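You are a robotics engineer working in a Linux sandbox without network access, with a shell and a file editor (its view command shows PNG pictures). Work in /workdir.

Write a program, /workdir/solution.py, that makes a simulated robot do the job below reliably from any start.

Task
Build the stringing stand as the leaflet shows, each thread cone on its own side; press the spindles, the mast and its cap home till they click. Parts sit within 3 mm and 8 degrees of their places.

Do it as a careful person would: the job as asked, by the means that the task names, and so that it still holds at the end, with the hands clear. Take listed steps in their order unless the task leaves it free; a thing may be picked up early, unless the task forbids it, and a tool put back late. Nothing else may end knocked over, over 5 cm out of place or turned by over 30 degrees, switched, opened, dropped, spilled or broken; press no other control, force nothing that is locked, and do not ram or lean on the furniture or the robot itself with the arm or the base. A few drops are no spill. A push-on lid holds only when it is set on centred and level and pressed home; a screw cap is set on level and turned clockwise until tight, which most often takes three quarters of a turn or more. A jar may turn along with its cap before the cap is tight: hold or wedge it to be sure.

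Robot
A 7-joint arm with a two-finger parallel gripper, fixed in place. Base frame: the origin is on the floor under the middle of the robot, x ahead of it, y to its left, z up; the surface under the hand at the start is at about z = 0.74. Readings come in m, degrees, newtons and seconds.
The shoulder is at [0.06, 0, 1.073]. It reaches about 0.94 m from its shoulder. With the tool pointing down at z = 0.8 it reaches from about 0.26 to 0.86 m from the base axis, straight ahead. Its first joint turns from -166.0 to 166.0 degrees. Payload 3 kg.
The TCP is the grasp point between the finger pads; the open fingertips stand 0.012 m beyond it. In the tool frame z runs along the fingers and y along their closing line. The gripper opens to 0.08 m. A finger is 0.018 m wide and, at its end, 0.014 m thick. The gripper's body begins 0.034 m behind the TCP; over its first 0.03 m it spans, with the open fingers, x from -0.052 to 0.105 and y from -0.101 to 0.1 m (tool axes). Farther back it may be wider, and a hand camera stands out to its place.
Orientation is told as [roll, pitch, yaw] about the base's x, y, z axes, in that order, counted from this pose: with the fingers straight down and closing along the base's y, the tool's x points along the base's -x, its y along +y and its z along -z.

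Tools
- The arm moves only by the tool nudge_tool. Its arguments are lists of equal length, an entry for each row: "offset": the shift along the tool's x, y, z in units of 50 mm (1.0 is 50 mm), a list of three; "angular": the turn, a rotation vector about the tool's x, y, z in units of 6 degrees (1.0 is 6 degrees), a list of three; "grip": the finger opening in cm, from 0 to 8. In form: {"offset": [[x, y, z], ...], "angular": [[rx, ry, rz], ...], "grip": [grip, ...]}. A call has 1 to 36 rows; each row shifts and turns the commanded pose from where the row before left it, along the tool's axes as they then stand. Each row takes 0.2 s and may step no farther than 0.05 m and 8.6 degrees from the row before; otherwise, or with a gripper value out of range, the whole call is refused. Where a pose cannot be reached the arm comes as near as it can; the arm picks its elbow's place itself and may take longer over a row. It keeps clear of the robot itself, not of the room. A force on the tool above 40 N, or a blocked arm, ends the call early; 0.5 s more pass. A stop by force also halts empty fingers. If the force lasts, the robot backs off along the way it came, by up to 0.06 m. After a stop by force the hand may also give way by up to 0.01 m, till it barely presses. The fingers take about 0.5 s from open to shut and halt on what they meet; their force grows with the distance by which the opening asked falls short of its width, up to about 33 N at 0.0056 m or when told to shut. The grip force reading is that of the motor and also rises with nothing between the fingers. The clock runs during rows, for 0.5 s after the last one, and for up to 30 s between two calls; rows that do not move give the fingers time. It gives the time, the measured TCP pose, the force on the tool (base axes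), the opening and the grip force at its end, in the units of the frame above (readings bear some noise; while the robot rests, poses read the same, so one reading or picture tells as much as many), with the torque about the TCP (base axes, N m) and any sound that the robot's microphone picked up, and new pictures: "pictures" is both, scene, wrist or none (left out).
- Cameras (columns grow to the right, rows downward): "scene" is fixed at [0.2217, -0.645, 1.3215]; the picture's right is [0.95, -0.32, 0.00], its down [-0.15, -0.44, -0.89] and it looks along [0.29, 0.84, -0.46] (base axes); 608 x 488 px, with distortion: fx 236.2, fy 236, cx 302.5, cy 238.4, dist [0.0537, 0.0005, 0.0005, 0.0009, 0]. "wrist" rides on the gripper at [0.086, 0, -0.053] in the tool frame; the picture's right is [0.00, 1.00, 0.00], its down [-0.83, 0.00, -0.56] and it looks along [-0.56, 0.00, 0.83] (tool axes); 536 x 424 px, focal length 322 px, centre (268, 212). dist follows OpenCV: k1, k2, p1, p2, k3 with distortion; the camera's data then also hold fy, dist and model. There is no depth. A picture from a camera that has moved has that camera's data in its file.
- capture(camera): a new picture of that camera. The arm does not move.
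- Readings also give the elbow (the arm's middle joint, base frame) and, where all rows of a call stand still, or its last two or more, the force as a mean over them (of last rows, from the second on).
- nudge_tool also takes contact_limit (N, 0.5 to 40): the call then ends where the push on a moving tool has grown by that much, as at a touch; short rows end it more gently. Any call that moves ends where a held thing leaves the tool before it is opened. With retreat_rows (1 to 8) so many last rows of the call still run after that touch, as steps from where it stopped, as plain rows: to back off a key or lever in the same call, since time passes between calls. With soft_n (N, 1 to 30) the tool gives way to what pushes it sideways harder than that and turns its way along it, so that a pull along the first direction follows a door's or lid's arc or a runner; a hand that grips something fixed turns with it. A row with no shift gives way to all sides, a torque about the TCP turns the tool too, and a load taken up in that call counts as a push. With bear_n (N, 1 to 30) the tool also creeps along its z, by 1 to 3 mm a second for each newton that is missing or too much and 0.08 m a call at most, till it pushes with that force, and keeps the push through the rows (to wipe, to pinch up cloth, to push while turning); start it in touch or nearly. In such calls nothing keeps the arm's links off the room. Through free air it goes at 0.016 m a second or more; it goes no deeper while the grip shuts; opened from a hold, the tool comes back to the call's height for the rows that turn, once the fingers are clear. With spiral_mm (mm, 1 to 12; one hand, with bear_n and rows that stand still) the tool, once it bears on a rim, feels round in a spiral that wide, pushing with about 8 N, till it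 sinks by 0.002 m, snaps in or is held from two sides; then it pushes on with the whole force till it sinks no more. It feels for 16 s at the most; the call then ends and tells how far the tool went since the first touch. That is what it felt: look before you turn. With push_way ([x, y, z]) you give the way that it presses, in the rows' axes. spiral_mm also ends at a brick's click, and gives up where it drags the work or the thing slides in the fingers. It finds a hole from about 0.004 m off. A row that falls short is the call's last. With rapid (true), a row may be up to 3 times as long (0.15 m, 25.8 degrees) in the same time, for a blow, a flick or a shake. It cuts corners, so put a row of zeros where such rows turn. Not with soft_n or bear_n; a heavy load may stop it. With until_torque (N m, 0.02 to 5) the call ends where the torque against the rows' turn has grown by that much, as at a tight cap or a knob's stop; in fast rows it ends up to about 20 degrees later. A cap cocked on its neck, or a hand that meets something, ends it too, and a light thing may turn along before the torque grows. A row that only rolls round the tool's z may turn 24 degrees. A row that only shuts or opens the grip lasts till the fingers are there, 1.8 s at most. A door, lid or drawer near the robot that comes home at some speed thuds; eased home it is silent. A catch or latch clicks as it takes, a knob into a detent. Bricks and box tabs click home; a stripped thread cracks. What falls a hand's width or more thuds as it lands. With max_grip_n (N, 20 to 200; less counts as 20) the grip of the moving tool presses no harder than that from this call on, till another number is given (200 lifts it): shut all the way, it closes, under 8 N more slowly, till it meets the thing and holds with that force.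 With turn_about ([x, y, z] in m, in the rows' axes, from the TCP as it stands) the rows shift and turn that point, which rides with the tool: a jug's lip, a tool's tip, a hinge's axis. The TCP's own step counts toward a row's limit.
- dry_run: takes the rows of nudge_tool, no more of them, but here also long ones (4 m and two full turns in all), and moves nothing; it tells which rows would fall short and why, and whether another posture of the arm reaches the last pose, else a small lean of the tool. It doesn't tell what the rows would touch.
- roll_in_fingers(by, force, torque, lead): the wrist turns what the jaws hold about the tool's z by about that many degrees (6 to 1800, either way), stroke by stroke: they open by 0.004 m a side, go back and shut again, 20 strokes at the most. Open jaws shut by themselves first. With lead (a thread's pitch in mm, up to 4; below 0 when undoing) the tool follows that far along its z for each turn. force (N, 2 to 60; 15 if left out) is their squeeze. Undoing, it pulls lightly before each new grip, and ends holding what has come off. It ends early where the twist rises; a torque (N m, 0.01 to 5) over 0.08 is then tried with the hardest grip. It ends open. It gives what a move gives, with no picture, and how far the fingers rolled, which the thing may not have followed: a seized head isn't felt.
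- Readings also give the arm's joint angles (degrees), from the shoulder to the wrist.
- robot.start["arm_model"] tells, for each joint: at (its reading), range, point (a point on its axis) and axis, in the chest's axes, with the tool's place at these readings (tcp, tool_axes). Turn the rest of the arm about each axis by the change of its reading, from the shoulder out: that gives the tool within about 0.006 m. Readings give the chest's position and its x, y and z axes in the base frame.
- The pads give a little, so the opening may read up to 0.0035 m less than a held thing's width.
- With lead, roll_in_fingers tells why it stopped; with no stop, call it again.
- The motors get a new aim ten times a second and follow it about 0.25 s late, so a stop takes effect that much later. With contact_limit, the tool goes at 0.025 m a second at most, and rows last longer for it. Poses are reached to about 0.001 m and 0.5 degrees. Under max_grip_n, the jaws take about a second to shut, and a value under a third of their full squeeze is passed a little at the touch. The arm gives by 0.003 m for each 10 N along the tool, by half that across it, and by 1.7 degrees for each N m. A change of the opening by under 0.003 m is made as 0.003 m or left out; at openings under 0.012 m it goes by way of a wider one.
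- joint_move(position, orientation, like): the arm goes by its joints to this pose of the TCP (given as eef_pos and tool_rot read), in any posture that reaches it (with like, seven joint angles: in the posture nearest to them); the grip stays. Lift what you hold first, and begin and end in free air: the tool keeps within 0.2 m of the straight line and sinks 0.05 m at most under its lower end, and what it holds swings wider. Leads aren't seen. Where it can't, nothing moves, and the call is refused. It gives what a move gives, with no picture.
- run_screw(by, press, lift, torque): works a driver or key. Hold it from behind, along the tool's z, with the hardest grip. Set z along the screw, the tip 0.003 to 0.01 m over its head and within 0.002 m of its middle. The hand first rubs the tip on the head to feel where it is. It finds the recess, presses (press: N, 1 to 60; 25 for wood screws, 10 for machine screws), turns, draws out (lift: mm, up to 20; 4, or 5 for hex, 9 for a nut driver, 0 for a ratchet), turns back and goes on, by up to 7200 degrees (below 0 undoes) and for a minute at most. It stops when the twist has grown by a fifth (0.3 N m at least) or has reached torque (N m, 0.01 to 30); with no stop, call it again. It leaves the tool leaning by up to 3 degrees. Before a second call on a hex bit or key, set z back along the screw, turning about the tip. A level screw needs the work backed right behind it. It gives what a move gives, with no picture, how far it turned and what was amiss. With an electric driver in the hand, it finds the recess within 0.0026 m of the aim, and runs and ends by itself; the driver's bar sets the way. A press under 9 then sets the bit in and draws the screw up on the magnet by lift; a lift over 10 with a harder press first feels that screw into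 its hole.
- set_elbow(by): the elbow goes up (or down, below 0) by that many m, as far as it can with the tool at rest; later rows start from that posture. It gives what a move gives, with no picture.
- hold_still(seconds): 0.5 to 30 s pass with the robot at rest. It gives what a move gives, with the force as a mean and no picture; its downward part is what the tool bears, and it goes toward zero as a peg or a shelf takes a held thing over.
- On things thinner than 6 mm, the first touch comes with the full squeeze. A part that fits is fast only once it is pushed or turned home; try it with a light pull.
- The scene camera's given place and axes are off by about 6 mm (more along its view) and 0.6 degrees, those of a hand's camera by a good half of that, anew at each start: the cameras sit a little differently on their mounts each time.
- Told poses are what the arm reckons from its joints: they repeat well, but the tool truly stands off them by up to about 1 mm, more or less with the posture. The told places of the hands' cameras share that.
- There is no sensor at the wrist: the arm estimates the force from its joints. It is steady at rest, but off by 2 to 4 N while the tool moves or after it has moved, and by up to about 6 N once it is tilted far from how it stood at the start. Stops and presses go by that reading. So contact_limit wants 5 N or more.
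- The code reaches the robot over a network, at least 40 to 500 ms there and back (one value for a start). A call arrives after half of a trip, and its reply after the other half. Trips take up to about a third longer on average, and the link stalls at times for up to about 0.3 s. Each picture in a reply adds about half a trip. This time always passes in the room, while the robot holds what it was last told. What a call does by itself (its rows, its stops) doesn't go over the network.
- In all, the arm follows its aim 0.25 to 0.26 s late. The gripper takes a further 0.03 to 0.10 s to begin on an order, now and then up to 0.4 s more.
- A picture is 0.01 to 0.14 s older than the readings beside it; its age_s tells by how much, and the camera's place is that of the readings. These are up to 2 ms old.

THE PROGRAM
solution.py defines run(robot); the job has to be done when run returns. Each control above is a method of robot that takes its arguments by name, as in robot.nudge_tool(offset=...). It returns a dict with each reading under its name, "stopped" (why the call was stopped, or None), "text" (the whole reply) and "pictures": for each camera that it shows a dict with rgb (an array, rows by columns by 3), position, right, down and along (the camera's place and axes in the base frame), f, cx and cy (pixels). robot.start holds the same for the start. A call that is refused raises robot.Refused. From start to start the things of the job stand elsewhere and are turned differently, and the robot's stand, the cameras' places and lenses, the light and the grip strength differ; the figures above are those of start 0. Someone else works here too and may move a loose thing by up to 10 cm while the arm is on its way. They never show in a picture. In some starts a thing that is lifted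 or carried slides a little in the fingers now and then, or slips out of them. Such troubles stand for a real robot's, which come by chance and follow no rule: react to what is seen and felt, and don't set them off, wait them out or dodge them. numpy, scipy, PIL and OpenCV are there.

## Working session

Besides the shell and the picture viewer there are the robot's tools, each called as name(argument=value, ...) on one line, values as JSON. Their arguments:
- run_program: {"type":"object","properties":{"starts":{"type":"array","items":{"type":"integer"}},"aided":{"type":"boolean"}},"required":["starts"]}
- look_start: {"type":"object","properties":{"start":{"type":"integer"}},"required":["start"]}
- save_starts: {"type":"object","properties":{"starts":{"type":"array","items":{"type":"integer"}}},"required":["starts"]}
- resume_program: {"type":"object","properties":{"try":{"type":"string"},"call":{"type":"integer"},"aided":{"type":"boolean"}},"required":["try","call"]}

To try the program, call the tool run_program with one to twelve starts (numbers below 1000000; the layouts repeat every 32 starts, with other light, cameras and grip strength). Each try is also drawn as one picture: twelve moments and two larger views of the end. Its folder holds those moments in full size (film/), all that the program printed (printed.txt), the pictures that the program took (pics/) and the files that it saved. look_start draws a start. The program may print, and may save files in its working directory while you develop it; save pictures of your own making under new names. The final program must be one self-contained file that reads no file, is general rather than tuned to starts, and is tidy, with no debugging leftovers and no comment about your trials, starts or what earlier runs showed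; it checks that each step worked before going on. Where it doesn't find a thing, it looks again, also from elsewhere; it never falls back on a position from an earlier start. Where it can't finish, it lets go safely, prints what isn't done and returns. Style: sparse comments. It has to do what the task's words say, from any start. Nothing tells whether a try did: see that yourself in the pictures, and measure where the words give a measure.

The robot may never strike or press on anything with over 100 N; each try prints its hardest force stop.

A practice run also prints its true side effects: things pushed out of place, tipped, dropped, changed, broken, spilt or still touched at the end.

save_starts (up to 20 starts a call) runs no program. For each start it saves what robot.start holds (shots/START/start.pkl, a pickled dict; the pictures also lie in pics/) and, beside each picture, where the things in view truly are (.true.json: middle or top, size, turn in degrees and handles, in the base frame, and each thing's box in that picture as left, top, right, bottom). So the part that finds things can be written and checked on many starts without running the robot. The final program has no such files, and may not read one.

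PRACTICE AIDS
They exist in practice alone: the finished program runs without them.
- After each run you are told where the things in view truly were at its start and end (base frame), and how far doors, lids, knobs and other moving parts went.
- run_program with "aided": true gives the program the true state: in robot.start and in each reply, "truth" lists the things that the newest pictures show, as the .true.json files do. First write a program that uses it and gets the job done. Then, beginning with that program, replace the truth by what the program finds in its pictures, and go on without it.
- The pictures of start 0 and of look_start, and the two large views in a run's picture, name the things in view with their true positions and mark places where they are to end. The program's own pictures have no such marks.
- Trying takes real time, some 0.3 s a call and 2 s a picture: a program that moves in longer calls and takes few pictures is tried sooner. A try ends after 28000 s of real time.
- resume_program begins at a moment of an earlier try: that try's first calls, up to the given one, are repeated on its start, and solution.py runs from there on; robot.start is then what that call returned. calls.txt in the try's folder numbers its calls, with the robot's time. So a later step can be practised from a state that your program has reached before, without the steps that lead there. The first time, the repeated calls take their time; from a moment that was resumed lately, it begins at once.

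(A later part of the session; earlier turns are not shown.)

run_program(starts=[74,76,79,80,81,82,118,84,85,87,88,89])

```text
start 74: the program ran to its end; ended at 2464 s after 799 calls; force stops 0; side effects: none; picture: runs/025_start74/film.png
truly, at the start (base frame, m): stringing stand base middle [0.503, -0.446, 0.753], turned -126.0 degrees; cone seat middle [0.27, -0.366, 0.751], turned -122.0 degrees; lime thread cone middle [0.523, -0.148, 0.798], turned -72.0 degrees; cone seat middle [0.596, -0.257, 0.751], turned -156.0 degrees; violet thread cone middle [0.417, -0.261, 0.798], turned 173.0 degrees; thread guide arm middle [0.194, -0.593, 0.746], turned -124.0 degrees; small bead cup middle [0.724, -0.467, 0.753], turned -168.0 degrees; cone spindle middle [0.354, -0.61, 0.803], turned -136.0 degrees; cone spindle middle [0.314, -0.648, 0.803], turned -136.0 degrees; square mast middle [0.274, -0.686, 0.85], turned -136.0 degrees; mast cap middle [0.434, -0.627, 0.75], turned 156.0 degrees; spindle block middle [0.314, -0.648, 0.754], turned -136.0 degrees
truly, at the end (base frame, m): stringing stand base middle [0.503, -0.446, 0.753], turned -126.0 degrees; cone seat middle [0.478, -0.514, 0.777], turned -161.0 degrees; lime thread cone middle [0.56, -0.403, 0.835], turned -90.0 degrees; cone seat middle [0.56, -0.402, 0.777], turned -175.0 degrees; violet thread cone middle [0.478, -0.514, 0.835], turned 134.0 degrees; thread guide arm middle [0.194, -0.593, 0.746], turned -124.0 degrees; small bead cup middle [0.724, -0.467, 0.753], turned -168.0 degrees; square mast middle [0.337, -0.237, 0.747], turned -136.0 degrees; mast cap middle [0.434, -0.627, 0.75], turned 156.0 degrees
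#53 DROP spindle 20
#55 mount: it slipped in the fingers
#80 pick: it slipped in the fingers
#244 insert: it doesn't go in
#324 travel: it slipped in the fingers
#414 pick: it slipped in the fingers
#507 DROP mast -20
#509 mount: it slipped in the fingers
#566 pick: it slipped in the fingers
#725 fetch: the hand can't get at it
#781 travel: the arm was stopped on its way
#785 travel: the arm was stopped on its way
#789 travel: the arm was stopped on its way
#793 travel: the arm was stopped on its way
Stopped: the arm was stopped on its way
#795 travel: the arm was stopped on its way
Not done: mast (the arm was stopped on its way)
Not done: guide arm (not begun)
Not done: mast cap (not begun)
Not done: bead cup (not begun)
799 calls 210 pics 2746s cpu 906s

start 76: the program ran to its end; ended at 644 s after 334 calls; force stops 0; side effects: none; picture: runs/025_start76/film.png
truly, at the start (base frame, m): stringing stand base middle [0.451, 0.238, 0.753], turned -140.0 degrees; cone seat middle [0.218, 0.482, 0.751], turned 145.0 degrees; lime thread cone middle [0.405, 0.459, 0.798], turned -69.0 degrees; cone seat middle [0.287, 0.584, 0.751], turned -118.0 degrees; violet thread cone middle [0.543, 0.535, 0.798], turned -124.0 degrees; thread guide arm middle [0.671, 0.192, 0.746], turned 165.0 degrees; small bead cup middle [0.389, 0.607, 0.753], turned -9.0 degrees; cone spindle middle [0.728, 0.297, 0.803], turned -13.0 degrees; cone spindle middle [0.782, 0.284, 0.803], turned -13.0 degrees; square mast middle [0.836, 0.272, 0.85], turned -13.0 degrees; mast cap middle [0.333, 0.401, 0.75], turned 146.0 degrees
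truly, at the end (base frame, m): stringing stand base middle [0.451, 0.238, 0.753], turned -140.0 degrees; cone seat middle [0.517, 0.268, 0.777], turned 42.0 degrees; lime thread cone middle [0.518, 0.269, 0.835], turned -91.0 degrees; cone seat middle [0.41, 0.178, 0.777], turned 152.0 degrees; violet thread cone middle [0.411, 0.179, 0.835], turned -126.0 degrees; thread guide arm middle [0.463, 0.223, 0.932], turned -140.0 degrees; small bead cup middle [0.429, 0.265, 0.761], turned -17.0 degrees; square mast middle [0.464, 0.223, 0.849], turned -140.0 degrees; mast cap middle [0.464, 0.223, 0.948], turned 114.0 degrees
#77 DROP seat 0
#79 mount: it slipped in the fingers
#166 DROP violet 0
#168 mount: it slipped in the fingers
#215 DROP mast 0
#217 mount: it slipped in the fingers
The stand is built.
334 calls 82 pics 1043s cpu 158s

start 79: the program ran to its end; ended at 833 s after 411 calls; force stops 0; side effects: none; picture: runs/025_start79/film.png
truly, at the start (base frame, m): stringing stand base middle [0.614, 0.005, 0.753], turned -84.0 degrees; cone seat middle [0.737, -0.149, 0.751], turned 3.0 degrees; lime thread cone middle [0.717, 0.373, 0.798], turned 5.0 degrees; cone seat middle [0.573, 0.324, 0.751], turned -132.0 degrees; violet thread cone middle [0.441, -0.019, 0.798], turned 160.0 degrees; thread guide arm middle [0.575, -0.29, 0.746], turned -79.0 degrees; small bead cup middle [0.435, 0.133, 0.753], turned -136.0 degrees; cone spindle middle [0.667, -0.251, 0.803], turned -89.0 degrees; cone spindle middle [0.669, -0.306, 0.803], turned -89.0 degrees; square mast middle [0.67, -0.361, 0.85], turned -89.0 degrees; mast cap middle [0.75, -0.26, 0.75], turned -137.0 degrees
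truly, at the end (base frame, m): stringing stand base middle [0.615, 0.005, 0.753], turned -84.0 degrees; cone seat middle [0.642, -0.063, 0.777], turned 10.0 degrees; lime thread cone middle [0.627, 0.076, 0.835], turned -82.0 degrees; cone seat middle [0.627, 0.076, 0.777], turned -111.0 degrees; violet thread cone middle [0.643, -0.064, 0.835], turned 119.0 degrees; thread guide arm middle [0.635, 0.006, 0.932], turned 96.0 degrees; small bead cup middle [0.58, 0.001, 0.761], turned 114.0 degrees; square mast middle [0.634, 0.007, 0.849], turned -84.0 degrees; mast cap middle [0.634, 0.007, 0.948], turned -62.0 degrees
#24 DROP spindle 20
#26 mount: it slipped in the fingers
#73 travel: it slipped in the fingers
#185 DROP seat -20
#187 mount: it slipped in the fingers
#272 DROP violet 0
#274 mount: it slipped in the fingers
The stand is built.
411 calls 104 pics 1283s cpu 217s

start 80: the program ran to its end; ended at 768 s after 361 calls; force stops 0; side effects: none; picture: runs/025_start80/film.png
truly, at the start (base frame, m): stringing stand base middle [0.536, -0.103, 0.753], turned -44.0 degrees; cone seat middle [0.491, 0.314, 0.751], turned -23.0 degrees; lime thread cone middle [0.736, 0.224, 0.798], turned -90.0 degrees; cone seat middle [0.712, 0.117, 0.751], turned -110.0 degrees; violet thread cone middle [0.612, 0.192, 0.798], turned 72.0 degrees; thread guide arm middle [0.512, -0.366, 0.746], turned 160.0 degrees; small bead cup middle [0.733, 0.339, 0.753], turned -118.0 degrees; cone spindle middle [0.715, -0.288, 0.803], turned -69.0 degrees; cone spindle middle [0.734, -0.339, 0.803], turned -69.0 degrees; square mast middle [0.754, -0.391, 0.85], turned -69.0 degrees; mast cap middle [0.702, 0.008, 0.75], turned 6.0 degrees
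truly, at the end (base frame, m): stringing stand base middle [0.536, -0.103, 0.753], turned -44.0 degrees; cone seat middle [0.5, -0.04, 0.777], turned -126.0 degrees; lime thread cone middle [0.501, -0.04, 0.835], turned -126.0 degrees; cone seat middle [0.6, -0.137, 0.777], turned -63.0 degrees; violet thread cone middle [0.601, -0.138, 0.835], turned 39.0 degrees; thread guide arm middle [0.55, -0.089, 0.932], turned 136.0 degrees; small bead cup middle [0.511, -0.128, 0.761], turned -167.0 degrees; square mast middle [0.55, -0.088, 0.849], turned 136.0 degrees; mast cap middle [0.55, -0.088, 0.948], turned -53.0 degrees
#28 DROP spindle -20
#30 mount: it slipped in the fingers
#138 DROP seat 0
#140 mount: it slipped in the fingers
#276 DROP arm 0
#278 mount: it slipped in the fingers
The stand is built.
361 calls 90 pics 1132s cpu 161s

start 81: the program ran to its end; ended at 965 s after 422 calls; force stops 0; side effects: none; picture: runs/025_start81/film.png
truly, at the start (base frame, m): stringing stand base middle [0.62, -0.1, 0.753], turned -90.0 degrees; cone seat middle [0.572, 0.304, 0.751], turned 99.0 degrees; lime thread cone middle [0.481, -0.012, 0.798], turned -14.0 degrees; cone seat middle [0.741, 0.08, 0.751], turned -38.0 degrees; violet thread cone middle [0.768, -0.126, 0.798], turned 144.0 degrees; thread guide arm middle [0.439, -0.386, 0.746], turned -80.0 degrees; small bead cup middle [0.662, 0.403, 0.753], turned -138.0 degrees; cone spindle middle [0.67, -0.283, 0.803], turned -112.0 degrees; cone spindle middle [0.649, -0.334, 0.803], turned -112.0 degrees; square mast middle [0.629, -0.385, 0.85], turned -112.0 degrees; mast cap middle [0.742, -0.205, 0.75], turned 4.0 degrees
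truly, at the end (base frame, m): stringing stand base middle [0.62, -0.1, 0.753], turned -90.0 degrees; cone seat middle [0.641, -0.03, 0.777], turned 66.0 degrees; lime thread cone middle [0.642, -0.03, 0.835], turned -16.0 degrees; violet thread cone middle [0.639, -0.17, 0.835], turned 89.0 degrees; thread guide arm middle [0.64, -0.1, 0.932], turned 90.0 degrees; small bead cup middle [0.585, -0.1, 0.761], turned 128.0 degrees; square mast middle [0.64, -0.1, 0.849], turned -91.0 degrees; mast cap middle [0.64, -0.1, 0.948], turned 91.0 degrees
#28 DROP spindle -20
#30 mount: it slipped in the fingers
#201 mount: it slipped in the fingers
#311 travel: it slipped in the fingers
#357 DROP cap -20
#359 mount: it slipped in the fingers
The stand is built.
422 calls 109 pics 1359s cpu 242s

start 82: the program ran to its end; ended at 2517 s after 795 calls; force stops 0; side effects: none; picture: runs/025_start82/film.png
truly, at the start (base frame, m): stringing stand base middle [0.529, 0.348, 0.753], turned -129.0 degrees; cone seat middle [0.527, 0.642, 0.751], turned -155.0 degrees; lime thread cone middle [0.347, 0.609, 0.798], turned -130.0 degrees; cone seat middle [0.35, 0.793, 0.751], turned 148.0 degrees; violet thread cone middle [0.457, 0.547, 0.798], turned 59.0 degrees; thread guide arm middle [0.704, 0.177, 0.746], turned -76.0 degrees; small bead cup middle [0.208, 0.632, 0.753], turned -48.0 degrees; cone spindle middle [0.778, 0.346, 0.803], turned -62.0 degrees; cone spindle middle [0.803, 0.297, 0.803], turned -62.0 degrees; square mast middle [0.829, 0.248, 0.85], turned -62.0 degrees; mast cap middle [0.39, 0.366, 0.75], turned -147.0 degrees
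truly, at the end (base frame, m): stringing stand base middle [0.529, 0.348, 0.753], turned -129.0 degrees; cone seat middle [0.588, 0.39, 0.777], turned -119.0 degrees; lime thread cone middle [0.589, 0.391, 0.835], turned 129.0 degrees; cone seat middle [0.502, 0.281, 0.777], turned -22.0 degrees; violet thread cone middle [0.503, 0.282, 0.835], turned 38.0 degrees; thread guide arm middle [0.545, 0.335, 0.932], turned -128.0 degrees; small bead cup middle [0.502, 0.369, 0.761], turned -49.0 degrees; square mast middle [0.545, 0.335, 0.849], turned 52.0 degrees; mast cap middle [0.545, 0.335, 0.948], turned 164.0 degrees
#78 DROP seat 20
#80 mount: it slipped in the fingers
#142 take_hold: it is not where it was
#153 DROP lime -20
#155 mount: it slipped in the fingers
#224 DROP mast 20
#226 mount: it slipped in the fingers
#322 put_down: it met something over the table
#490 fetch: the hand can't get at it
#649 fetch: the hand can't get at it
The stand is built.
795 calls 210 pics 2850s cpu 926s

start 118: the program ran to its end; ended at 530 s after 197 calls; force stops 0; side effects: none; picture: runs/025_start118/film.png
truly, at the start (base frame, m): stringing stand base middle [0.438, -0.057, 0.753], turned -82.0 degrees; cone seat middle [0.59, 0.162, 0.751], turned 124.0 degrees; lime thread cone middle [0.622, 0.039, 0.798], turned 66.0 degrees; cone seat middle [0.407, 0.147, 0.751], turned 141.0 degrees; violet thread cone middle [0.785, 0.221, 0.798], turned 111.0 degrees; thread guide arm middle [0.56, -0.187, 0.746], turned -91.0 degrees; small bead cup middle [0.686, 0.263, 0.753], turned -77.0 degrees; cone spindle middle [0.659, -0.1, 0.803], turned -76.0 degrees; cone spindle middle [0.672, -0.153, 0.803], turned -76.0 degrees; square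 mast middle [0.685, -0.207, 0.85], turned -76.0 degrees; mast cap middle [0.619, -0.351, 0.75], turned -142.0 degrees; spindle block middle [0.672, -0.153, 0.754], turned -76.0 degrees
truly, at the end (base frame, m): 
#39 travel: it slipped in the fingers
#79 DROP spindle 20
#81 mount: it slipped in the fingers
#139 travel: it slipped in the fingers
#165 sight: the base is not where it was
#171 sight: the base is not where it was
#177 sight: the base is not where it was
#183 sight: the base is not where it was
#189 sight: the base is not where it was
Stopped: the base is not where it was
Not done: spindle for the lime cone (the base is not where it was)
Not done: spindle for the violet cone (not begun)
Not done: seat for the lime cone (not begun)
Not done: seat for the violet cone (not begun)
Not done: lime cone (not begun)
Not done: violet cone (not begun)
Not done: mast (not begun)
Not done: guide arm (not begun)
Not done: mast cap (not begun)
Not done: bead cup (not begun)
197 calls 58 pics 945s cpu 162s

start 84: the program ran to its end; ended at 938 s after 391 calls; force stops 0; side effects: none; picture: runs/025_start84/film.png
truly, at the start (base frame, m): stringing stand base middle [0.396, 0.331, 0.753], turned -35.0 degrees; cone seat middle [0.535, 0.583, 0.751], turned 76.0 degrees; lime thread cone middle [0.408, 0.649, 0.798], turned -125.0 degrees; cone seat middle [0.389, 0.811, 0.751], turned 110.0 degrees; violet thread cone middle [0.629, 0.499, 0.798], turned -156.0 degrees; thread guide arm middle [0.68, 0.26, 0.746], turned -58.0 degrees; small bead cup middle [0.259, 0.503, 0.753], turned 164.0 degrees; cone spindle middle [0.669, 0.409, 0.803], turned -35.0 degrees; cone spindle middle [0.714, 0.377, 0.803], turned -35.0 degrees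; square mast middle [0.759, 0.345, 0.85], turned -35.0 degrees; mast cap middle [0.797, 0.193, 0.75], turned -15.0 degrees
truly, at the end (base frame, m): stringing stand base middle [0.396, 0.331, 0.753], turned -35.0 degrees; lime thread cone middle [0.351, 0.388, 0.835], turned 178.0 degrees; violet thread cone middle [0.465, 0.307, 0.835], turned 122.0 degrees; thread guide arm middle [0.409, 0.348, 0.932], turned 145.0 degrees; small bead cup middle [0.376, 0.303, 0.761], turned -16.0 degrees; square mast middle [0.408, 0.347, 0.849], turned -125.0 degrees; mast cap middle [0.408, 0.347, 0.948], turned 9.0 degrees
#24 DROP spindle -20
#26 mount: it slipped in the fingers
#198 DROP violet -20
#200 mount: it slipped in the fingers
#266 take_hold: it is not where it was
#277 DROP arm -20
#279 mount: it slipped in the fingers
The stand is built.
391 calls 99 pics 1255s cpu 185s

start 85: the program ran to its end; ended at 1794 s after 656 calls; force stops 0; side effects: none; picture: runs/025_start85/film.png
truly, at the start (base frame, m): stringing stand base middle [0.352, -0.43, 0.753], turned -140.0 degrees; cone seat middle [0.536, -0.372, 0.751], turned -39.0 degrees; lime thread cone middle [0.309, -0.149, 0.798], turned 19.0 degrees; cone seat middle [0.649, -0.2, 0.751], turned 106.0 degrees; violet thread cone middle [0.482, -0.485, 0.798], turned -113.0 degrees; thread guide arm middle [0.12, -0.555, 0.746], turned 48.0 degrees; small bead cup middle [0.561, -0.127, 0.753], turned -81.0 degrees; cone spindle middle [0.295, -0.643, 0.803], turned -158.0 degrees; cone spindle middle [0.244, -0.663, 0.803], turned -158.0 degrees; square mast middle [0.192, -0.683, 0.85], turned -158.0 degrees; mast cap middle [0.22, -0.354, 0.75], turned -46.0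 degrees; spindle block middle [0.244, -0.663, 0.754], turned -158.0 degrees
truly, at the end (base frame, m): stringing stand base middle [0.352, -0.43, 0.753], turned -140.0 degrees; cone seat middle [0.312, -0.491, 0.777], turned -112.0 degrees; lime thread cone middle [0.419, -0.401, 0.835], turned 13.0 degrees; cone seat middle [0.419, -0.401, 0.777], turned 173.0 degrees; violet thread cone middle [0.312, -0.49, 0.835], turned 179.0 degrees; thread guide arm middle [0.366, -0.446, 0.932], turned 40.0 degrees; small bead cup middle [0.33, -0.404, 0.761], turned 159.0 degrees; square mast middle [0.365, -0.446, 0.849], turned -50.0 degrees; mast cap middle [0.365, -0.446, 0.948], turned 49.0 degrees
#80 DROP seat 20
#82 mount: it slipped in the fingers
#252 DROP mast 20
#254 mount: it slipped in the fingers
#344 travel: the arm was stopped on its way
#347 line_up: it can't be brought there as it is held
#534 DROP arm -20
#536 mount: it slipped in the fingers
#542 travel: the arm was stopped on its way
#543 travel: the arm was stopped on its way
#547 travel: the arm was stopped on its way
#548 travel: the arm was stopped on its way
The stand is built.
656 calls 172 pics 2200s cpu 590s

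start 87: the program ran to its end; ended at 716 s after 285 calls; force stops 0; side effects: none; picture: runs/025_start87/film.png
truly, at the start (base frame, m): stringing stand base middle [0.658, -0.05, 0.753], turned -100.0 degrees; cone seat middle [0.487, 0.159, 0.751], turned 103.0 degrees; lime thread cone middle [0.576, 0.139, 0.798], turned 177.0 degrees; cone seat middle [0.448, 0.01, 0.751], turned 131.0 degrees; violet thread cone middle [0.486, 0.314, 0.798], turned -139.0 degrees; thread guide arm middle [0.442, -0.167, 0.746], turned -166.0 degrees; small bead cup middle [0.632, 0.333, 0.753], turned 29.0 degrees; cone spindle middle [0.639, -0.275, 0.803], turned -71.0 degrees; cone spindle middle [0.657, -0.327, 0.803], turned -71.0 degrees; square mast middle [0.675, -0.379, 0.85], turned -71.0 degrees; mast cap middle [0.834, -0.344, 0.75], turned -90.0 degrees
truly, at the end (base frame, m): stringing stand base middle [0.658, -0.05, 0.753], turned -100.0 degrees; cone seat middle [0.666, -0.122, 0.777], turned 98.0 degrees; lime thread cone middle [0.691, 0.015, 0.835], turned 171.0 degrees; cone seat middle [0.69, 0.015, 0.777], turned 133.0 degrees; violet thread cone middle [0.667, -0.122, 0.835], turned -154.0 degrees; thread guide arm middle [0.442, -0.167, 0.746], turned -166.0 degrees; square mast middle [0.594, 0.175, 0.79], turned 108.0 degrees; mast cap middle [0.834, -0.344, 0.75], turned -90.0 degrees; stringing stand leaflet middle [0.656, 0.265, 0.788], turned -68.0 degrees
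#105 DROP seat -20
#107 mount: it slipped in the fingers
#198 DROP mast 20
#200 mount: it slipped in the fingers
#227 travel: it slipped in the fingers
#262 travel: the arm was stopped on its way
#265 line_up: it can't be brought there as it is held
#269 travel: the arm was stopped on its way
#272 line_up: it can't be brought there as it is held
#276 travel: the arm was stopped on its way
#279 line_up: it can't be brought there as it is held
Stopped: it can't be brought there as it is held
#282 travel: the arm was stopped on its way
Not done: mast (it can't be brought there as it is held)
Not done: guide arm (not begun)
Not done: mast cap (not begun)
Not done: bead cup (not begun)
285 calls 73 pics 1166s cpu 202s

start 88: the program ran to its end; ended at 830 s after 371 calls; force stops 0; side effects: none; picture: runs/025_start88/film.png
truly, at the start (base frame, m): stringing stand base middle [0.604, -0.127, 0.753], turned -94.0 degrees; cone seat middle [0.364, -0.212, 0.751], turned -39.0 degrees; lime thread cone middle [0.789, 0.122, 0.798], turned -84.0 degrees; cone seat middle [0.536, 0.077, 0.751], turned 84.0 degrees; violet thread cone middle [0.36, -0.068, 0.798], turned -50.0 degrees; thread guide arm middle [0.736, -0.305, 0.746], turned 97.0 degrees; small bead cup middle [0.647, 0.169, 0.753], turned 170.0 degrees; cone spindle middle [0.649, -0.369, 0.803], turned -92.0 degrees; cone spindle middle [0.647, -0.424, 0.803], turned -92.0 degrees; square mast middle [0.645, -0.479, 0.85], turned -92.0 degrees; mast cap middle [0.608, -0.298, 0.75], turned -54.0 degrees
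truly, at the end (base frame, m): stringing stand base middle [0.604, -0.127, 0.753], turned -94.0 degrees; cone seat middle [0.618, -0.198, 0.777], turned -47.0 degrees; lime thread cone middle [0.63, -0.058, 0.835], turned -154.0 degrees; cone seat middle [0.629, -0.058, 0.777], turned 39.0 degrees; violet thread cone middle [0.618, -0.198, 0.835], turned -74.0 degrees; thread guide arm middle [0.623, -0.128, 0.932], turned -95.0 degrees; small bead cup middle [0.569, -0.124, 0.761], turned 75.0 degrees; square mast middle [0.624, -0.128, 0.849], turned -5.0 degrees; mast cap middle [0.624, -0.128, 0.948], turned 82.0 degrees
#24 DROP spindle 0
#26 mount: it slipped in the fingers
#104 DROP seat 20
#106 mount: it slipped in the fingers
#148 take_hold: it is not where it was
#224 DROP mast 20
#226 mount: it slipped in the fingers
The stand is built.
371 calls 90 pics 1271s cpu 225s

start 89: the program ran to its end; ended at 2132 s after 1146 calls; force stops 0; side effects: none; picture: runs/025_start89/film.png
truly, at the start (base frame, m): stringing stand base middle [0.476, 0.445, 0.753], turned -46.0 degrees; cone seat middle [0.189, 0.627, 0.751], turned 5.0 degrees; lime thread cone middle [0.257, 0.53, 0.798], turned -8.0 degrees; cone seat middle [0.158, 0.77, 0.751], turned -153.0 degrees; violet thread cone middle [0.29, 0.718, 0.798], turned 96.0 degrees; thread guide arm middle [0.402, 0.273, 0.746], turned 176.0 degrees; small bead cup middle [0.515, 0.589, 0.753], turned -13.0 degrees; cone spindle middle [0.713, 0.439, 0.803], turned -50.0 degrees; cone spindle middle [0.748, 0.397, 0.803], turned -50.0 degrees; square mast middle [0.784, 0.355, 0.85], turned -50.0 degrees; mast cap middle [0.742, 0.272, 0.75], turned -141.0 degrees
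truly, at the end (base frame, m): stringing stand base middle [0.476, 0.445, 0.753], turned -46.0 degrees; cone seat middle [0.441, 0.509, 0.777], turned 4.0 degrees; lime thread cone middle [0.441, 0.509, 0.835], turned -24.0 degrees; cone seat middle [0.54, 0.409, 0.777], turned 46.0 degrees; violet thread cone middle [0.223, 0.408, 0.799], turned 7.0 degrees; thread guide arm middle [0.402, 0.273, 0.746], turned 176.0 degrees; small bead cup middle [0.515, 0.589, 0.753], turned -13.0 degrees; cone spindle middle [0.539, 0.409, 0.802], turned -148.0 degrees; square mast middle [0.784, 0.355, 0.85], turned -50.0 degrees; mast cap middle [0.742, 0.272, 0.75], turned -141.0 degrees
#101 take_hold: it is not where it was
#112 DROP seat 20
#114 mount: it slipped in the fingers
#285 insert: it doesn't go in
#410 insert: it doesn't go in
#529 insert: it doesn't go in
#649 insert: it doesn't go in
#777 insert: it doesn't go in
#896 insert: it doesn't go in
#1015 insert: it doesn't go in
#1138 insert: it doesn't go in
Stopped: it doesn't go in
Not done: violet cone (it doesn't go in)
Not done: mast (not begun)
Not done: guide arm (not begun)
Not done: mast cap (not begun)
Not done: bead cup (not begun)
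1146 calls 240 pics 2541s cpu 339s
```

```bash
cd /workdir && wc -l src/* && cat src/00_head* src/10_shapes* src/20_fit*
```

```text
  167 src/00_head.py
  101 src/10_shapes.py
  177 src/20_fit.py
  166 src/30_find.py
  257 src/40_arm.py
  220 src/50_bench.py
  232 src/60_plan.py
  466 src/70_job.py
 1786 total
"""Builds the stringing stand: spindles, seats, cones, mast, guide arm, cap and bead cup."""
from collections import namedtuple
from functools import cached_property
from itertools import chain, groupby, product

import cv2
import numpy as np
from scipy.spatial import ConvexHull
from scipy.spatial.transform import Rotation

TABLE = 0.74
SHOULDER = np.array([0.06, 0.0, 1.073])
UP = np.array([0.0, 0.0, 1.0])


class Trouble(Exception):
    """A step went wrong and has to be taken up again."""


class Slipped(Trouble):
    """The fingers have lost their hold."""


class Awry(Trouble):
    """A part has to be put down and taken anew."""


class Lost(Trouble):
    """A thing is nowhere to be seen."""


# ---------------------------------------------------------------- geometry

def frame(p=(0, 0, 0), R=None):
    T = np.eye(4)
    T[:3, 3] = p
    if R is not None:
        T[:3, :3] = R
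    return T


def turn(axis, degrees):
    return Rotation.from_rotvec(np.radians(degrees) * np.eye(3)["xyz".index(axis)]).as_matrix()


def about(point, rotvec):
    """A turn about a point, by a rotation vector in degrees."""
    return frame(point, Rotation.from_rotvec(rotvec, degrees=True).as_matrix()) @ frame(-point)


def standing(x, y, yaw=0.0, z=TABLE):
    return frame((x, y, z), turn("z", yaw))


def apply(T, points):
    return np.asarray(points) @ T[:3, :3].T + T[:3, 3]


def inverse(T):
    return frame(-T[:3, :3].T @ T[:3, 3], T[:3, :3].T)


def yaw_of(T):
    return azimuth(T[:3, 0])


def tilt_of(T):
    return np.degrees(np.arccos(np.clip(T[2, 2], -1, 1)))


def wrap(degrees, period=360.0):
    return (degrees + period / 2) % period - period / 2


def bearing(p):
    return azimuth(p[..., :2] - SHOULDER[:2])


def radius(p):
    return np.hypot(p[..., 0] - SHOULDER[0], p[..., 1])


def unit(v):
    return v / (np.linalg.norm(v, axis=-1, keepdims=True) + 1e-12)


def heading(degrees, slope=0.0):
    return polar(np.cos(slope), degrees, np.sin(slope)) - SHOULDER * [1, 1, 0]


def azimuth(v):
    return np.degrees(np.arctan2(v[..., 1], v[..., 0]))


def polar(r, degrees, z):
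    a = np.radians(degrees)
    return np.stack(np.broadcast_arrays(SHOULDER[0] + r * np.cos(a), r * np.sin(a), z), -1)


def apart(a, b):
    return float(np.hypot(a[0] - b[0], a[1] - b[1]))


def circle(r, z, x=0.0, y=0.0, n=32):
    a = np.arange(n) * 2 * np.pi / n
    return np.stack([x + r * np.cos(a), y + r * np.sin(a), np.full(n, z)], 1)


def rectangle(x0, x1, y0, y1, z):
    return np.array([[x0, y0, z], [x1, y0, z], [x1, y1, z], [x0, y1, z]], float)


def lattice(xs, ys, zs):
    return np.stack(np.meshgrid(xs, ys, zs, indexing="ij"), -1).reshape(-1, 3).astype(float)


class Solid:
    """A convex piece of a thing."""

    def __init__(self, points):
        self.points = points
        self.planes = np.unique(ConvexHull(points).equations.round(7), axis=0)
        self.middle = (points.min(0) + points.max(0)) / 2
        self.half = points.max(0) - self.middle

    def distance(self, points):
        """About how far the points are from this wedge, box or turned piece."""
        if len(self.points) < 8:
            return (points @ self.planes[:, :3].T + self.planes[:, 3]).max(1)
        d = np.abs(points - self.middle)
        if len(self.points) > 8:
            d[:, 0], d[:, 1] = np.hypot(d[:, 0], d[:, 1]), -1
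        d -= self.half
        return np.linalg.norm(np.maximum(d, 0), axis=1) + np.minimum(d.max(1), 0)

    def hides(self, eye, points):
        """Which lines of sight from eye to the points pass through this piece."""
        normals, offsets = self.planes[:, :3], self.planes[:, 3] + 0.0003
        start = normals @ eye + offsets
        rate = (points - eye) @ normals.T
        cross = -start / np.where(np.abs(rate) < 1e-12, 1e-12, rate)
        enter = np.where(rate <= -1e-12, cross, 0).max(1)
        leave = np.where(rate > -1e-12, cross, 1).min(1)
        return enter < leave


def box(x0, x1, y0, y1, z0, z1):
    return Solid(np.vstack([rectangle(x0, x1, y0, y1, z0), rectangle(x0, x1, y0, y1, z1)]))


def post(half, z0, z1):
    return box(-half, half, -half, half, z0, z1)


def lathe(*profile):
    return Solid(np.vstack([circle(r, z) for r, z in profile]))


class Shape:
    """Convex pieces, closed lines that show on its faces (at z = 0 from below), and points that show its colour."""

    def __init__(self, solids, marks=(), core=None):
        self.solids, self.marks, self.core = solids, marks, core
        self.points = np.vstack([s.points for s in solids] or marks)
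        self.low, self.high = self.points.min(0), self.points.max(0)
        self.middle = (self.low + self.high) / 2
        self.size = np.linalg.norm(self.points - self.middle, axis=1).max()


# ---------------------------------------------------------------- the things, each with its foot at the origin

DECK, SOCKET_X, SOCKET_Y, RING_Y = 0.026, 0.07, 0.02, -0.035


def on_leaflet(points):
    """From across and up the leaning page to the leaflet's frame."""
    return points @ turn("x", 63.5).T


SHAPES = {
    "leaflet": Shape([Solid(np.array([[x, y, z] for x in (-0.21, 0.21)
                                      for y, z in ((0.001, 0.002), (0.132, 0.265), (0.193, 0.002))]))],
                     [on_leaflet(rectangle(0.041, 0.162, 0.0155, 0.084, 0.0005))],
                     on_leaflet(lattice([-0.19, -0.16, -0.04, -0.015, 0.015, 0.03, 0.175, 0.195], [0.02, 0.07], 0))),
    "base": Shape([box(-0.115, 0.115, -0.065, 0.065, 0.001, 0.0068), box(-0.115, 0.115, 0, 0.065, 0.001, DECK),
                   box(-0.115, -0.0363, -0.0198, 0.001, 0.001, DECK), box(0.0363, 0.115, -0.0198, 0.001, 0.001, DECK),
                   Solid(np.vstack([circle(0.0272, z, 0, RING_Y) for z in (0.0068, 0.0153)]))],
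                  [np.array([[side * x, y, DECK] for side in (-1, 1)
                             for x, y in [(0.115, 0.065), (0.115, -0.0198), (0.0363, -0.0198), (0.0363, 0)][::side]]),
                   rectangle(-0.0053, 0.0053, SOCKET_Y - 0.0053, SOCKET_Y + 0.0053, DECK)]
                  + [circle(0.0048, DECK, side * SOCKET_X, SOCKET_Y, 16) for side in (-1, 1)]
                  + [circle(r, 0.0153, 0, RING_Y) for r in (0.0272, 0.0236)],
                  lattice([-0.1, -0.045, 0.045, 0.1], [-0.05, 0, 0.05], 0.005)),
    "block": Shape([box(-0.085, 0.085, -0.035, 0.035, 0, 0.028)], [rectangle(-0.085, 0.085, -0.035, 0.035, 0.028)],
                   lattice([-0.072, -0.028, 0.028, 0.072], [-0.022, 0, 0.022], 0.024)),
    "spindle": Shape([lathe((0.003, 0), (0.0044, 0.002), (0.0044, 0.0153)),
                      lathe((0.0066, 0.0153), (0.0066, 0.093), (0.003, 0.1013))], [circle(0.003, 0.1013, n=12)],
                     lattice(0, 0, np.linspace(0.025, 0.09, 6))),
    "mast": Shape([post(0.0046, 0, 0.017), post(0.0073, 0.017, 0.1778), post(0.005, 0.1778, 0.1878),
                   lathe((0.0036, 0.1878), (0.0036, 0.197), (0.0027, 0.199))],
                  [rectangle(-0.0073, 0.0073, -0.0073, 0.0073, 0.1778), rectangle(-0.005, 0.005, -0.005, 0.005, 0.1878)],
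                  lattice(0, 0, np.linspace(0.025, 0.17, 8))),
    "seat": Shape([lathe((0.0279, 0), (0.0281, 0.01)), lathe((0.0177, 0.01), (0.0097, 0.0216))],
                  [circle(0.0281, 0.01), circle(0.0072, 0.0216, n=16), circle(0.0072, 0, n=16)], circle(0.02, 0.008, n=10)),
    "arm": Shape([box(-0.085, 0.085, -0.011, 0.011, 0, 0.012)],
                 [rectangle(-0.0054, 0.0054, -0.0054, 0.0054, 0.012)]
                 + [circle(r, 0.0123, side * SOCKET_X, n=16) for side in (-1, 1) for r in (0.0063, 0.0029)],
                 lattice([-0.055, -0.035, -0.015, 0.015, 0.035, 0.055], [-0.003, 0.003], 0.01)),
    "cap": Shape([lathe((0.012, 0), (0.012, 0.0155), (0.0092, 0.0186))],
                 [circle(0.0092, 0.0186), circle(0.0037, 0, n=12)], lattice([-0.004, 0.004], [-0.004, 0.004], [0.006, 0.013])),
    "cup": Shape([lathe((0.022, 0), (0.022, 0.0108)), lathe((0.0209, 0.006), (0.0259, 0.0157), (0.0261, 0.0261))],
                 [circle(0.0261, 0.0261), circle(0.0246, 0.0272), circle(0.0229, 0.0261), circle(0.022, 0)],
                 circle(0.017, 0.016, n=10)),
}
WALL = Shape([box(0, 1.1, -0.05, 0.05, 0, 1)], core=np.zeros((1, 3)))
SHAPES["lime"] = SHAPES["violet"] = Shape(
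    [lathe((0.0296, 0), (0.0313, 0.0043), (0.023, 0.0146)), lathe((0.0228, 0.0126), (0.0232, 0.0981), (0.0148, 0.11)),
     lathe((0.0148, 0.108), (0.0131, 0.1172))], [circle(0.0131, 0.1172)],
    np.vstack([circle(0.0195, z, n=6) for z in (0.04, 0.07, 0.095)]))

# Log colour against the table's (red less green, blue less green, brightness) and how far it may stray.
PAINT = {
    "leaflet": ((-0.09, 0.2, 0.15), (0.1, 0.1, 0.6)),
    "base": ((-0.52, 0.3, -0.45), (0.2, 0.2, 0.7)),
    "lime": ((-0.62, -1.4, -1.0), (0.3, 0.5, 0.9)),
    "violet": ((0.5, 1.35, -0.9), (0.3, 0.45, 0.9)),
    "arm": ((0.68, 0.62, -0.05), (0.28, 0.25, 0.7)),
    "block": ((0.17, -0.17, -0.2), (0.09, 0.14, 0.6)),
    "seat": ((-0.13, 0.27, -1.1), (0.13, 0.14, 0.5)),
    "cap": ((-0.13, 0.26, -0.95), (0.13, 0.14, 0.5)),
    "cup": ((-0.08, 0.16, 0.15), (0.09, 0.1, 0.5)),
    "spindle": ((-0.06, 0.13, 0.05), (0.12, 0.14, 0.6)),
    "mast": ((-0.08, 0.2, -0.1), (0.2, 0.3, 1.0)),
}
PERIOD = {"leaflet": 360, "base": 360, "block": 180, "arm": 180, "mast": 90}

# The tilts at which a part can come to rest.
TILTS = {"spindle": (0, 90), "mast": (0, 90), "lime": (0, 95), "violet": (0, 95), "seat": (0, 90, 180), "arm": (0,),
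         "cap": (0, 90, 180), "cup": (0, 76, 180)}


def resting(kind, tilt, axis="y"):
    """A part's pose on a level top, tilted that far, with its middle over the origin."""
    shape, R = SHAPES[kind], turn(axis, tilt)
    return frame(-(R @ shape.middle) * [1, 1, 0] - UP * (shape.points @ R[2]).min(), R)


RESTS = {kind: [resting(kind, tilt) for tilt in tilts] for kind, tilts in TILTS.items()}
RESTS["arm"].append(resting("arm", 90, "x"))


def finger(side):
    """A finger's pieces, in the tool's axes from the face of its pad."""
    pad = [(0, 0.0094), (0.014, 0.0094), (0, -0.0061), (0.0078, -0.0061), (0.0135, -0.0061)]
    stem = [(0.0082, -0.0061), (0.0145, -0.0061), (0.017, -0.024), (0.026, -0.024), (0.017, -0.04), (0.028, -0.04)]
    return Shape([Solid(np.array([[x, side * y, z] for x in (-0.0076, front) for y, z in piece]))
                  for front, piece in ((0.0088, pad), (0.0096, stem))])


def pad_borders(side):
    """The lines that bound a finger's black pad, in the tool's axes turned over."""
    lines = [[(8.8, 1.5, 9.4), (8.8, 8.4, 9.4)], [(8.9, 9.35, 7.8), (9.1, 9.35, -4.8)],
             [(7.9, 7.95, -6.2), (-5.9, 7.95, -6.2)], [(-7.65, 7, -6.25), (-7.65, 1.9, -6.25)]]
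    return Shape([], list(np.array(lines) * [-0.001, 0.001 * side, -0.001]))


FINGERS = {side: finger(side) for side in (-1, 1)}
PAD_BORDERS = {side: pad_borders(side) for side in (-1, 1)}


# ---------------------------------------------------------------- pictures and edge fitting

class View:
    """A picture of the hand's camera, with the hand as it stood."""

    def __init__(self, picture, tool, opening, mount):
        self.rgb = np.asarray(picture["rgb"], np.float32)
        self.height, self.width = self.rgb.shape[:2]
        axes = np.stack([picture["right"], picture["down"], picture["along"]], 1)
        self.told = frame(apply(tool, CAMERA), Rotation.from_matrix(axes).as_matrix())
        self.f = picture["f"]
        self.centre = np.array([picture["cx"], picture["cy"]]) - 0.5
        self.tool, self.opening = tool, opening
        self.remount(mount)
        soft = cv2.GaussianBlur(self.rgb, (0, 0), 1.0)
        self.level = np.log(soft + 8)
        self.gx = cv2.Sobel(np.log(soft + 25), cv2.CV_32F, 1, 0, scale=0.125)
        self.gy = cv2.Sobel(np.log(soft + 25), cv2.CV_32F, 0, 1, scale=0.125)

    @cached_property
    def edges(self):
        """For eight directions of the normal, how clearly an edge shows near each pixel."""
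        normals = circle(1, 0, n=16)[:8, :2].astype(np.float32)
        return np.stack([cv2.GaussianBlur(cv2.dilate(clearness(self.gx, self.gy, *n), np.ones((3, 3), np.uint8)), (0, 0), 1)
                         for n in normals])

    @cached_property
    def free(self):
        """The pixels that show neither the border nor a finger."""
        return np.pad(~self.covered(self.fingers())[4:-4, 4:-4], 4)

    def covered(self, things):
        mask = np.zeros((self.height, self.width), np.uint8)
        for shape, T in things:
            for solid in shape.solids:
                cv2.fillConvexPoly(mask, cv2.convexHull(self.project(apply(T, solid.points)).astype(np.int32)), 1)
        return cv2.dilate(mask, np.ones((7, 7), np.uint8)) > 0

    def is_free(self, points):
        columns, rows = self.project(points).round().astype(int).T
        return self.free[rows.clip(0, self.height - 1), columns.clip(0, self.width - 1)]

    def remount(self, mount):
        self.pose = self.told @ frame(mount[:3], Rotation.from_rotvec(mount[3:]).as_matrix())
        self.eye = self.pose[:3, 3]

    def local(self, points):
        return (points - self.eye) @ self.pose[:3, :3]

    def project(self, points):
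        q = self.local(points)
        return self.centre + self.f * q[..., :2] / np.maximum(q[..., 2:], 0.01)

    def on_plane(self, pixels, z):
        flat = (np.asarray(pixels, float) - self.centre) / self.f
        rays = np.concatenate([flat, np.ones_like(flat[..., :1])], -1) @ self.pose[:3, :3].T
        return self.eye + rays * (z - self.eye[2]) / np.minimum(rays[..., 2:], -0.05)

    def inside(self, pixels, border=4):
        return ((pixels > border) & (pixels < np.array([self.width, self.height]) - 1 - border)).all(-1)

    def fingers(self):
        return [(FINGERS[side], self.tool @ frame((0, side * self.opening / 2, 0))) for side in (-1, 1)]

    def pads(self):
        return [(self, PAD_BORDERS[side], self.tool @ frame((0, side * self.opening / 2, 0), turn("y", 180)), [])
                for side in (-1, 1)]

    def sees(self, points, blockers):
        seen = self.inside(self.project(points)) & (self.local(points)[:, 2] > 0.02)
        for shape, T in list(blockers) + self.fingers():
            if not seen.any():
                break
            back = inverse(T)
            eye, local = apply(back, self.eye), apply(back, points)
            rays = local - eye
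            along = np.clip(rays @ (shape.middle - eye) / (rays ** 2).sum(1), 0, 1)
            near = seen & (np.linalg.norm(eye + along[:, None] * rays - shape.middle, axis=1) < shape.size)
            if near.any():
                seen[near] = ~np.any([s.hides(eye, local[near]) for s in shape.solids], 0)
        return seen


def sample(image, pixels):
    grid = np.asarray(pixels, np.float32).reshape(len(pixels), -1, 2)
    out = cv2.remap(image, grid, None, cv2.INTER_LINEAR, borderMode=cv2.BORDER_REPLICATE)
    return out.reshape(pixels.shape[:-1] + image.shape[2:])


def spaced(loop, pixels, step):
    """Points along a closed line, evenly spaced in the picture, and the line's normals there."""
    sides = np.roll(pixels, -1, 0) - pixels
    lengths = np.linalg.norm(sides, axis=1) + 1e-9
    ends = np.cumsum(lengths)
    count = int(np.clip(ends[-1] / step, 6, 400 / step))
    at = (np.arange(count) + 0.5) * ends[-1] / count
    i = np.searchsorted(ends, at)
    part = 1 - (ends[i] - at) / lengths[i]
    points = loop[i] + part[:, None] * (np.roll(loop, -1, 0)[i] - loop[i])
    return points, np.stack([sides[i, 1], -sides[i, 0]], 1) / lengths[i, None]


def outline(view, shape, T, blockers=(), step=2.5):
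    """Points on the visible edges, in the thing's frame, and the edges' normals in the picture."""
    loops = []
    for solid in shape.solids:
        hull = cv2.convexHull(view.project(apply(T, solid.points)).astype(np.float32), returnPoints=False)
        loops.append(solid.points[hull[:, 0]])
    eye = apply(inverse(T), view.eye)
    loops += [mark for mark in shape.marks if (eye[2] > mark[0, 2] + 0.01 if mark[0, 2] else eye[2] < -0.01)]
    lines = [spaced(loop, view.project(apply(T, loop)), step) for loop in loops]
    points, normals = (np.vstack(part) for part in zip(*lines))
    seen = view.sees(apply(T, points), [(shape, T), *blockers])
    return points[seen], normals[seen]


def clearness(gx, gy, nx, ny):
    """How clearly these gradients show an edge with this normal, from 0 to 1."""
    across = np.linalg.norm(gx * nx + gy * ny, axis=-1)
    along = np.linalg.norm(gx * ny - gy * nx, axis=-1)
    clear = np.maximum(across - 1.5 * along, 0)
    return clear / (clear + 0.04)


def find_edges(view, pixels, normals, width):
    """The nearest clear edge along each normal: its offset in pixels and its weight."""
    steps = np.arange(-width - 2, width + 2.01, 0.5)
    tangents = normals[:, ::-1] * [1, -1]
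    line = pixels[:, None] + steps[None, :, None] * normals[:, None]
    profile = sum(sample(view.rgb, line + k * tangents[:, None]) for k in (-1, 0, 1)) / 3
    slope = cv2.filter2D(profile, -1, np.array([[-1, -2, -1.5, 0, 1.5, 2, 1]], np.float32) / 8.5)
    slope = np.linalg.norm(slope, axis=2)
    peaks = (slope >= np.roll(slope, 1, 1)) & (slope >= np.roll(slope, -1, 1)) & (np.abs(steps) <= width)
    i = (peaks * np.sqrt(slope) * np.exp(-0.7 * (steps / width) ** 2)).argmax(1)
    rows = np.arange(len(i))
    before, peak, after = slope[rows, i - 1], slope[rows, i], slope[rows, (i + 1) % len(steps)]
    offsets = steps[i] + 0.25 * (before - after) / np.minimum(before - 2 * peak + after, -1e-6)
    spots = pixels + offsets[:, None] * normals
    weights = clearness(sample(view.gx, spots), sample(view.gy, spots), normals[:, :1], normals[:, 1:]) * peaks[rows, i]
    return np.where(weights > 0, offsets, 0), weights


def fit_edges(scene, spread, widths=(4, 2.5, 1.5, 1.5), start=None):
    """Finds the parameters v for which scene(v), a list of (view, shape, pose, blockers), meets the
    edges in the pictures. spread is the prior's width for each parameter. Also gives the support."""
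    spread = np.asarray(spread, float)
    v = np.zeros(len(spread)) if start is None else np.array(start, float)
    support = 0.0
    for width in widths:
        found = []
        for view, shape, T, blockers in scene(v):
            points, normals = outline(view, shape, T, blockers)
            if len(points) == 0:
                found.append((points, normals, normals, np.zeros(0)))
                continue
            pixels = view.project(apply(T, points))
            offsets, weights = find_edges(view, pixels, normals, width)
            found.append((points, normals, pixels + offsets[:, None] * normals, weights))
        weights = np.concatenate([f[3] for f in found])
        if len(weights) < 10:
            return v, 0.0

        def misses(u):
            return np.concatenate([((view.project(apply(T, f[0])) - f[2]) * f[1]).sum(1)
                                   for (view, _, T, _), f in zip(scene(u), found)])

        miss = misses(v)
        J = np.stack([(misses(v + d) - miss) / 0.01 for d in np.diag(spread) * 0.01], 1)
        change = np.zeros(len(v))
        for _ in range(5):
            w = weights / (1 + ((miss + J @ change) / (0.3 * width)) ** 2)
            change = np.linalg.solve(J.T @ (J * w[:, None]) + np.eye(len(v)), -J.T @ (w * miss) - v / spread)
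        v = v + change * spread
        support = float(np.mean(weights * np.exp(-(miss + J @ change) ** 2)))
    return v, support
```

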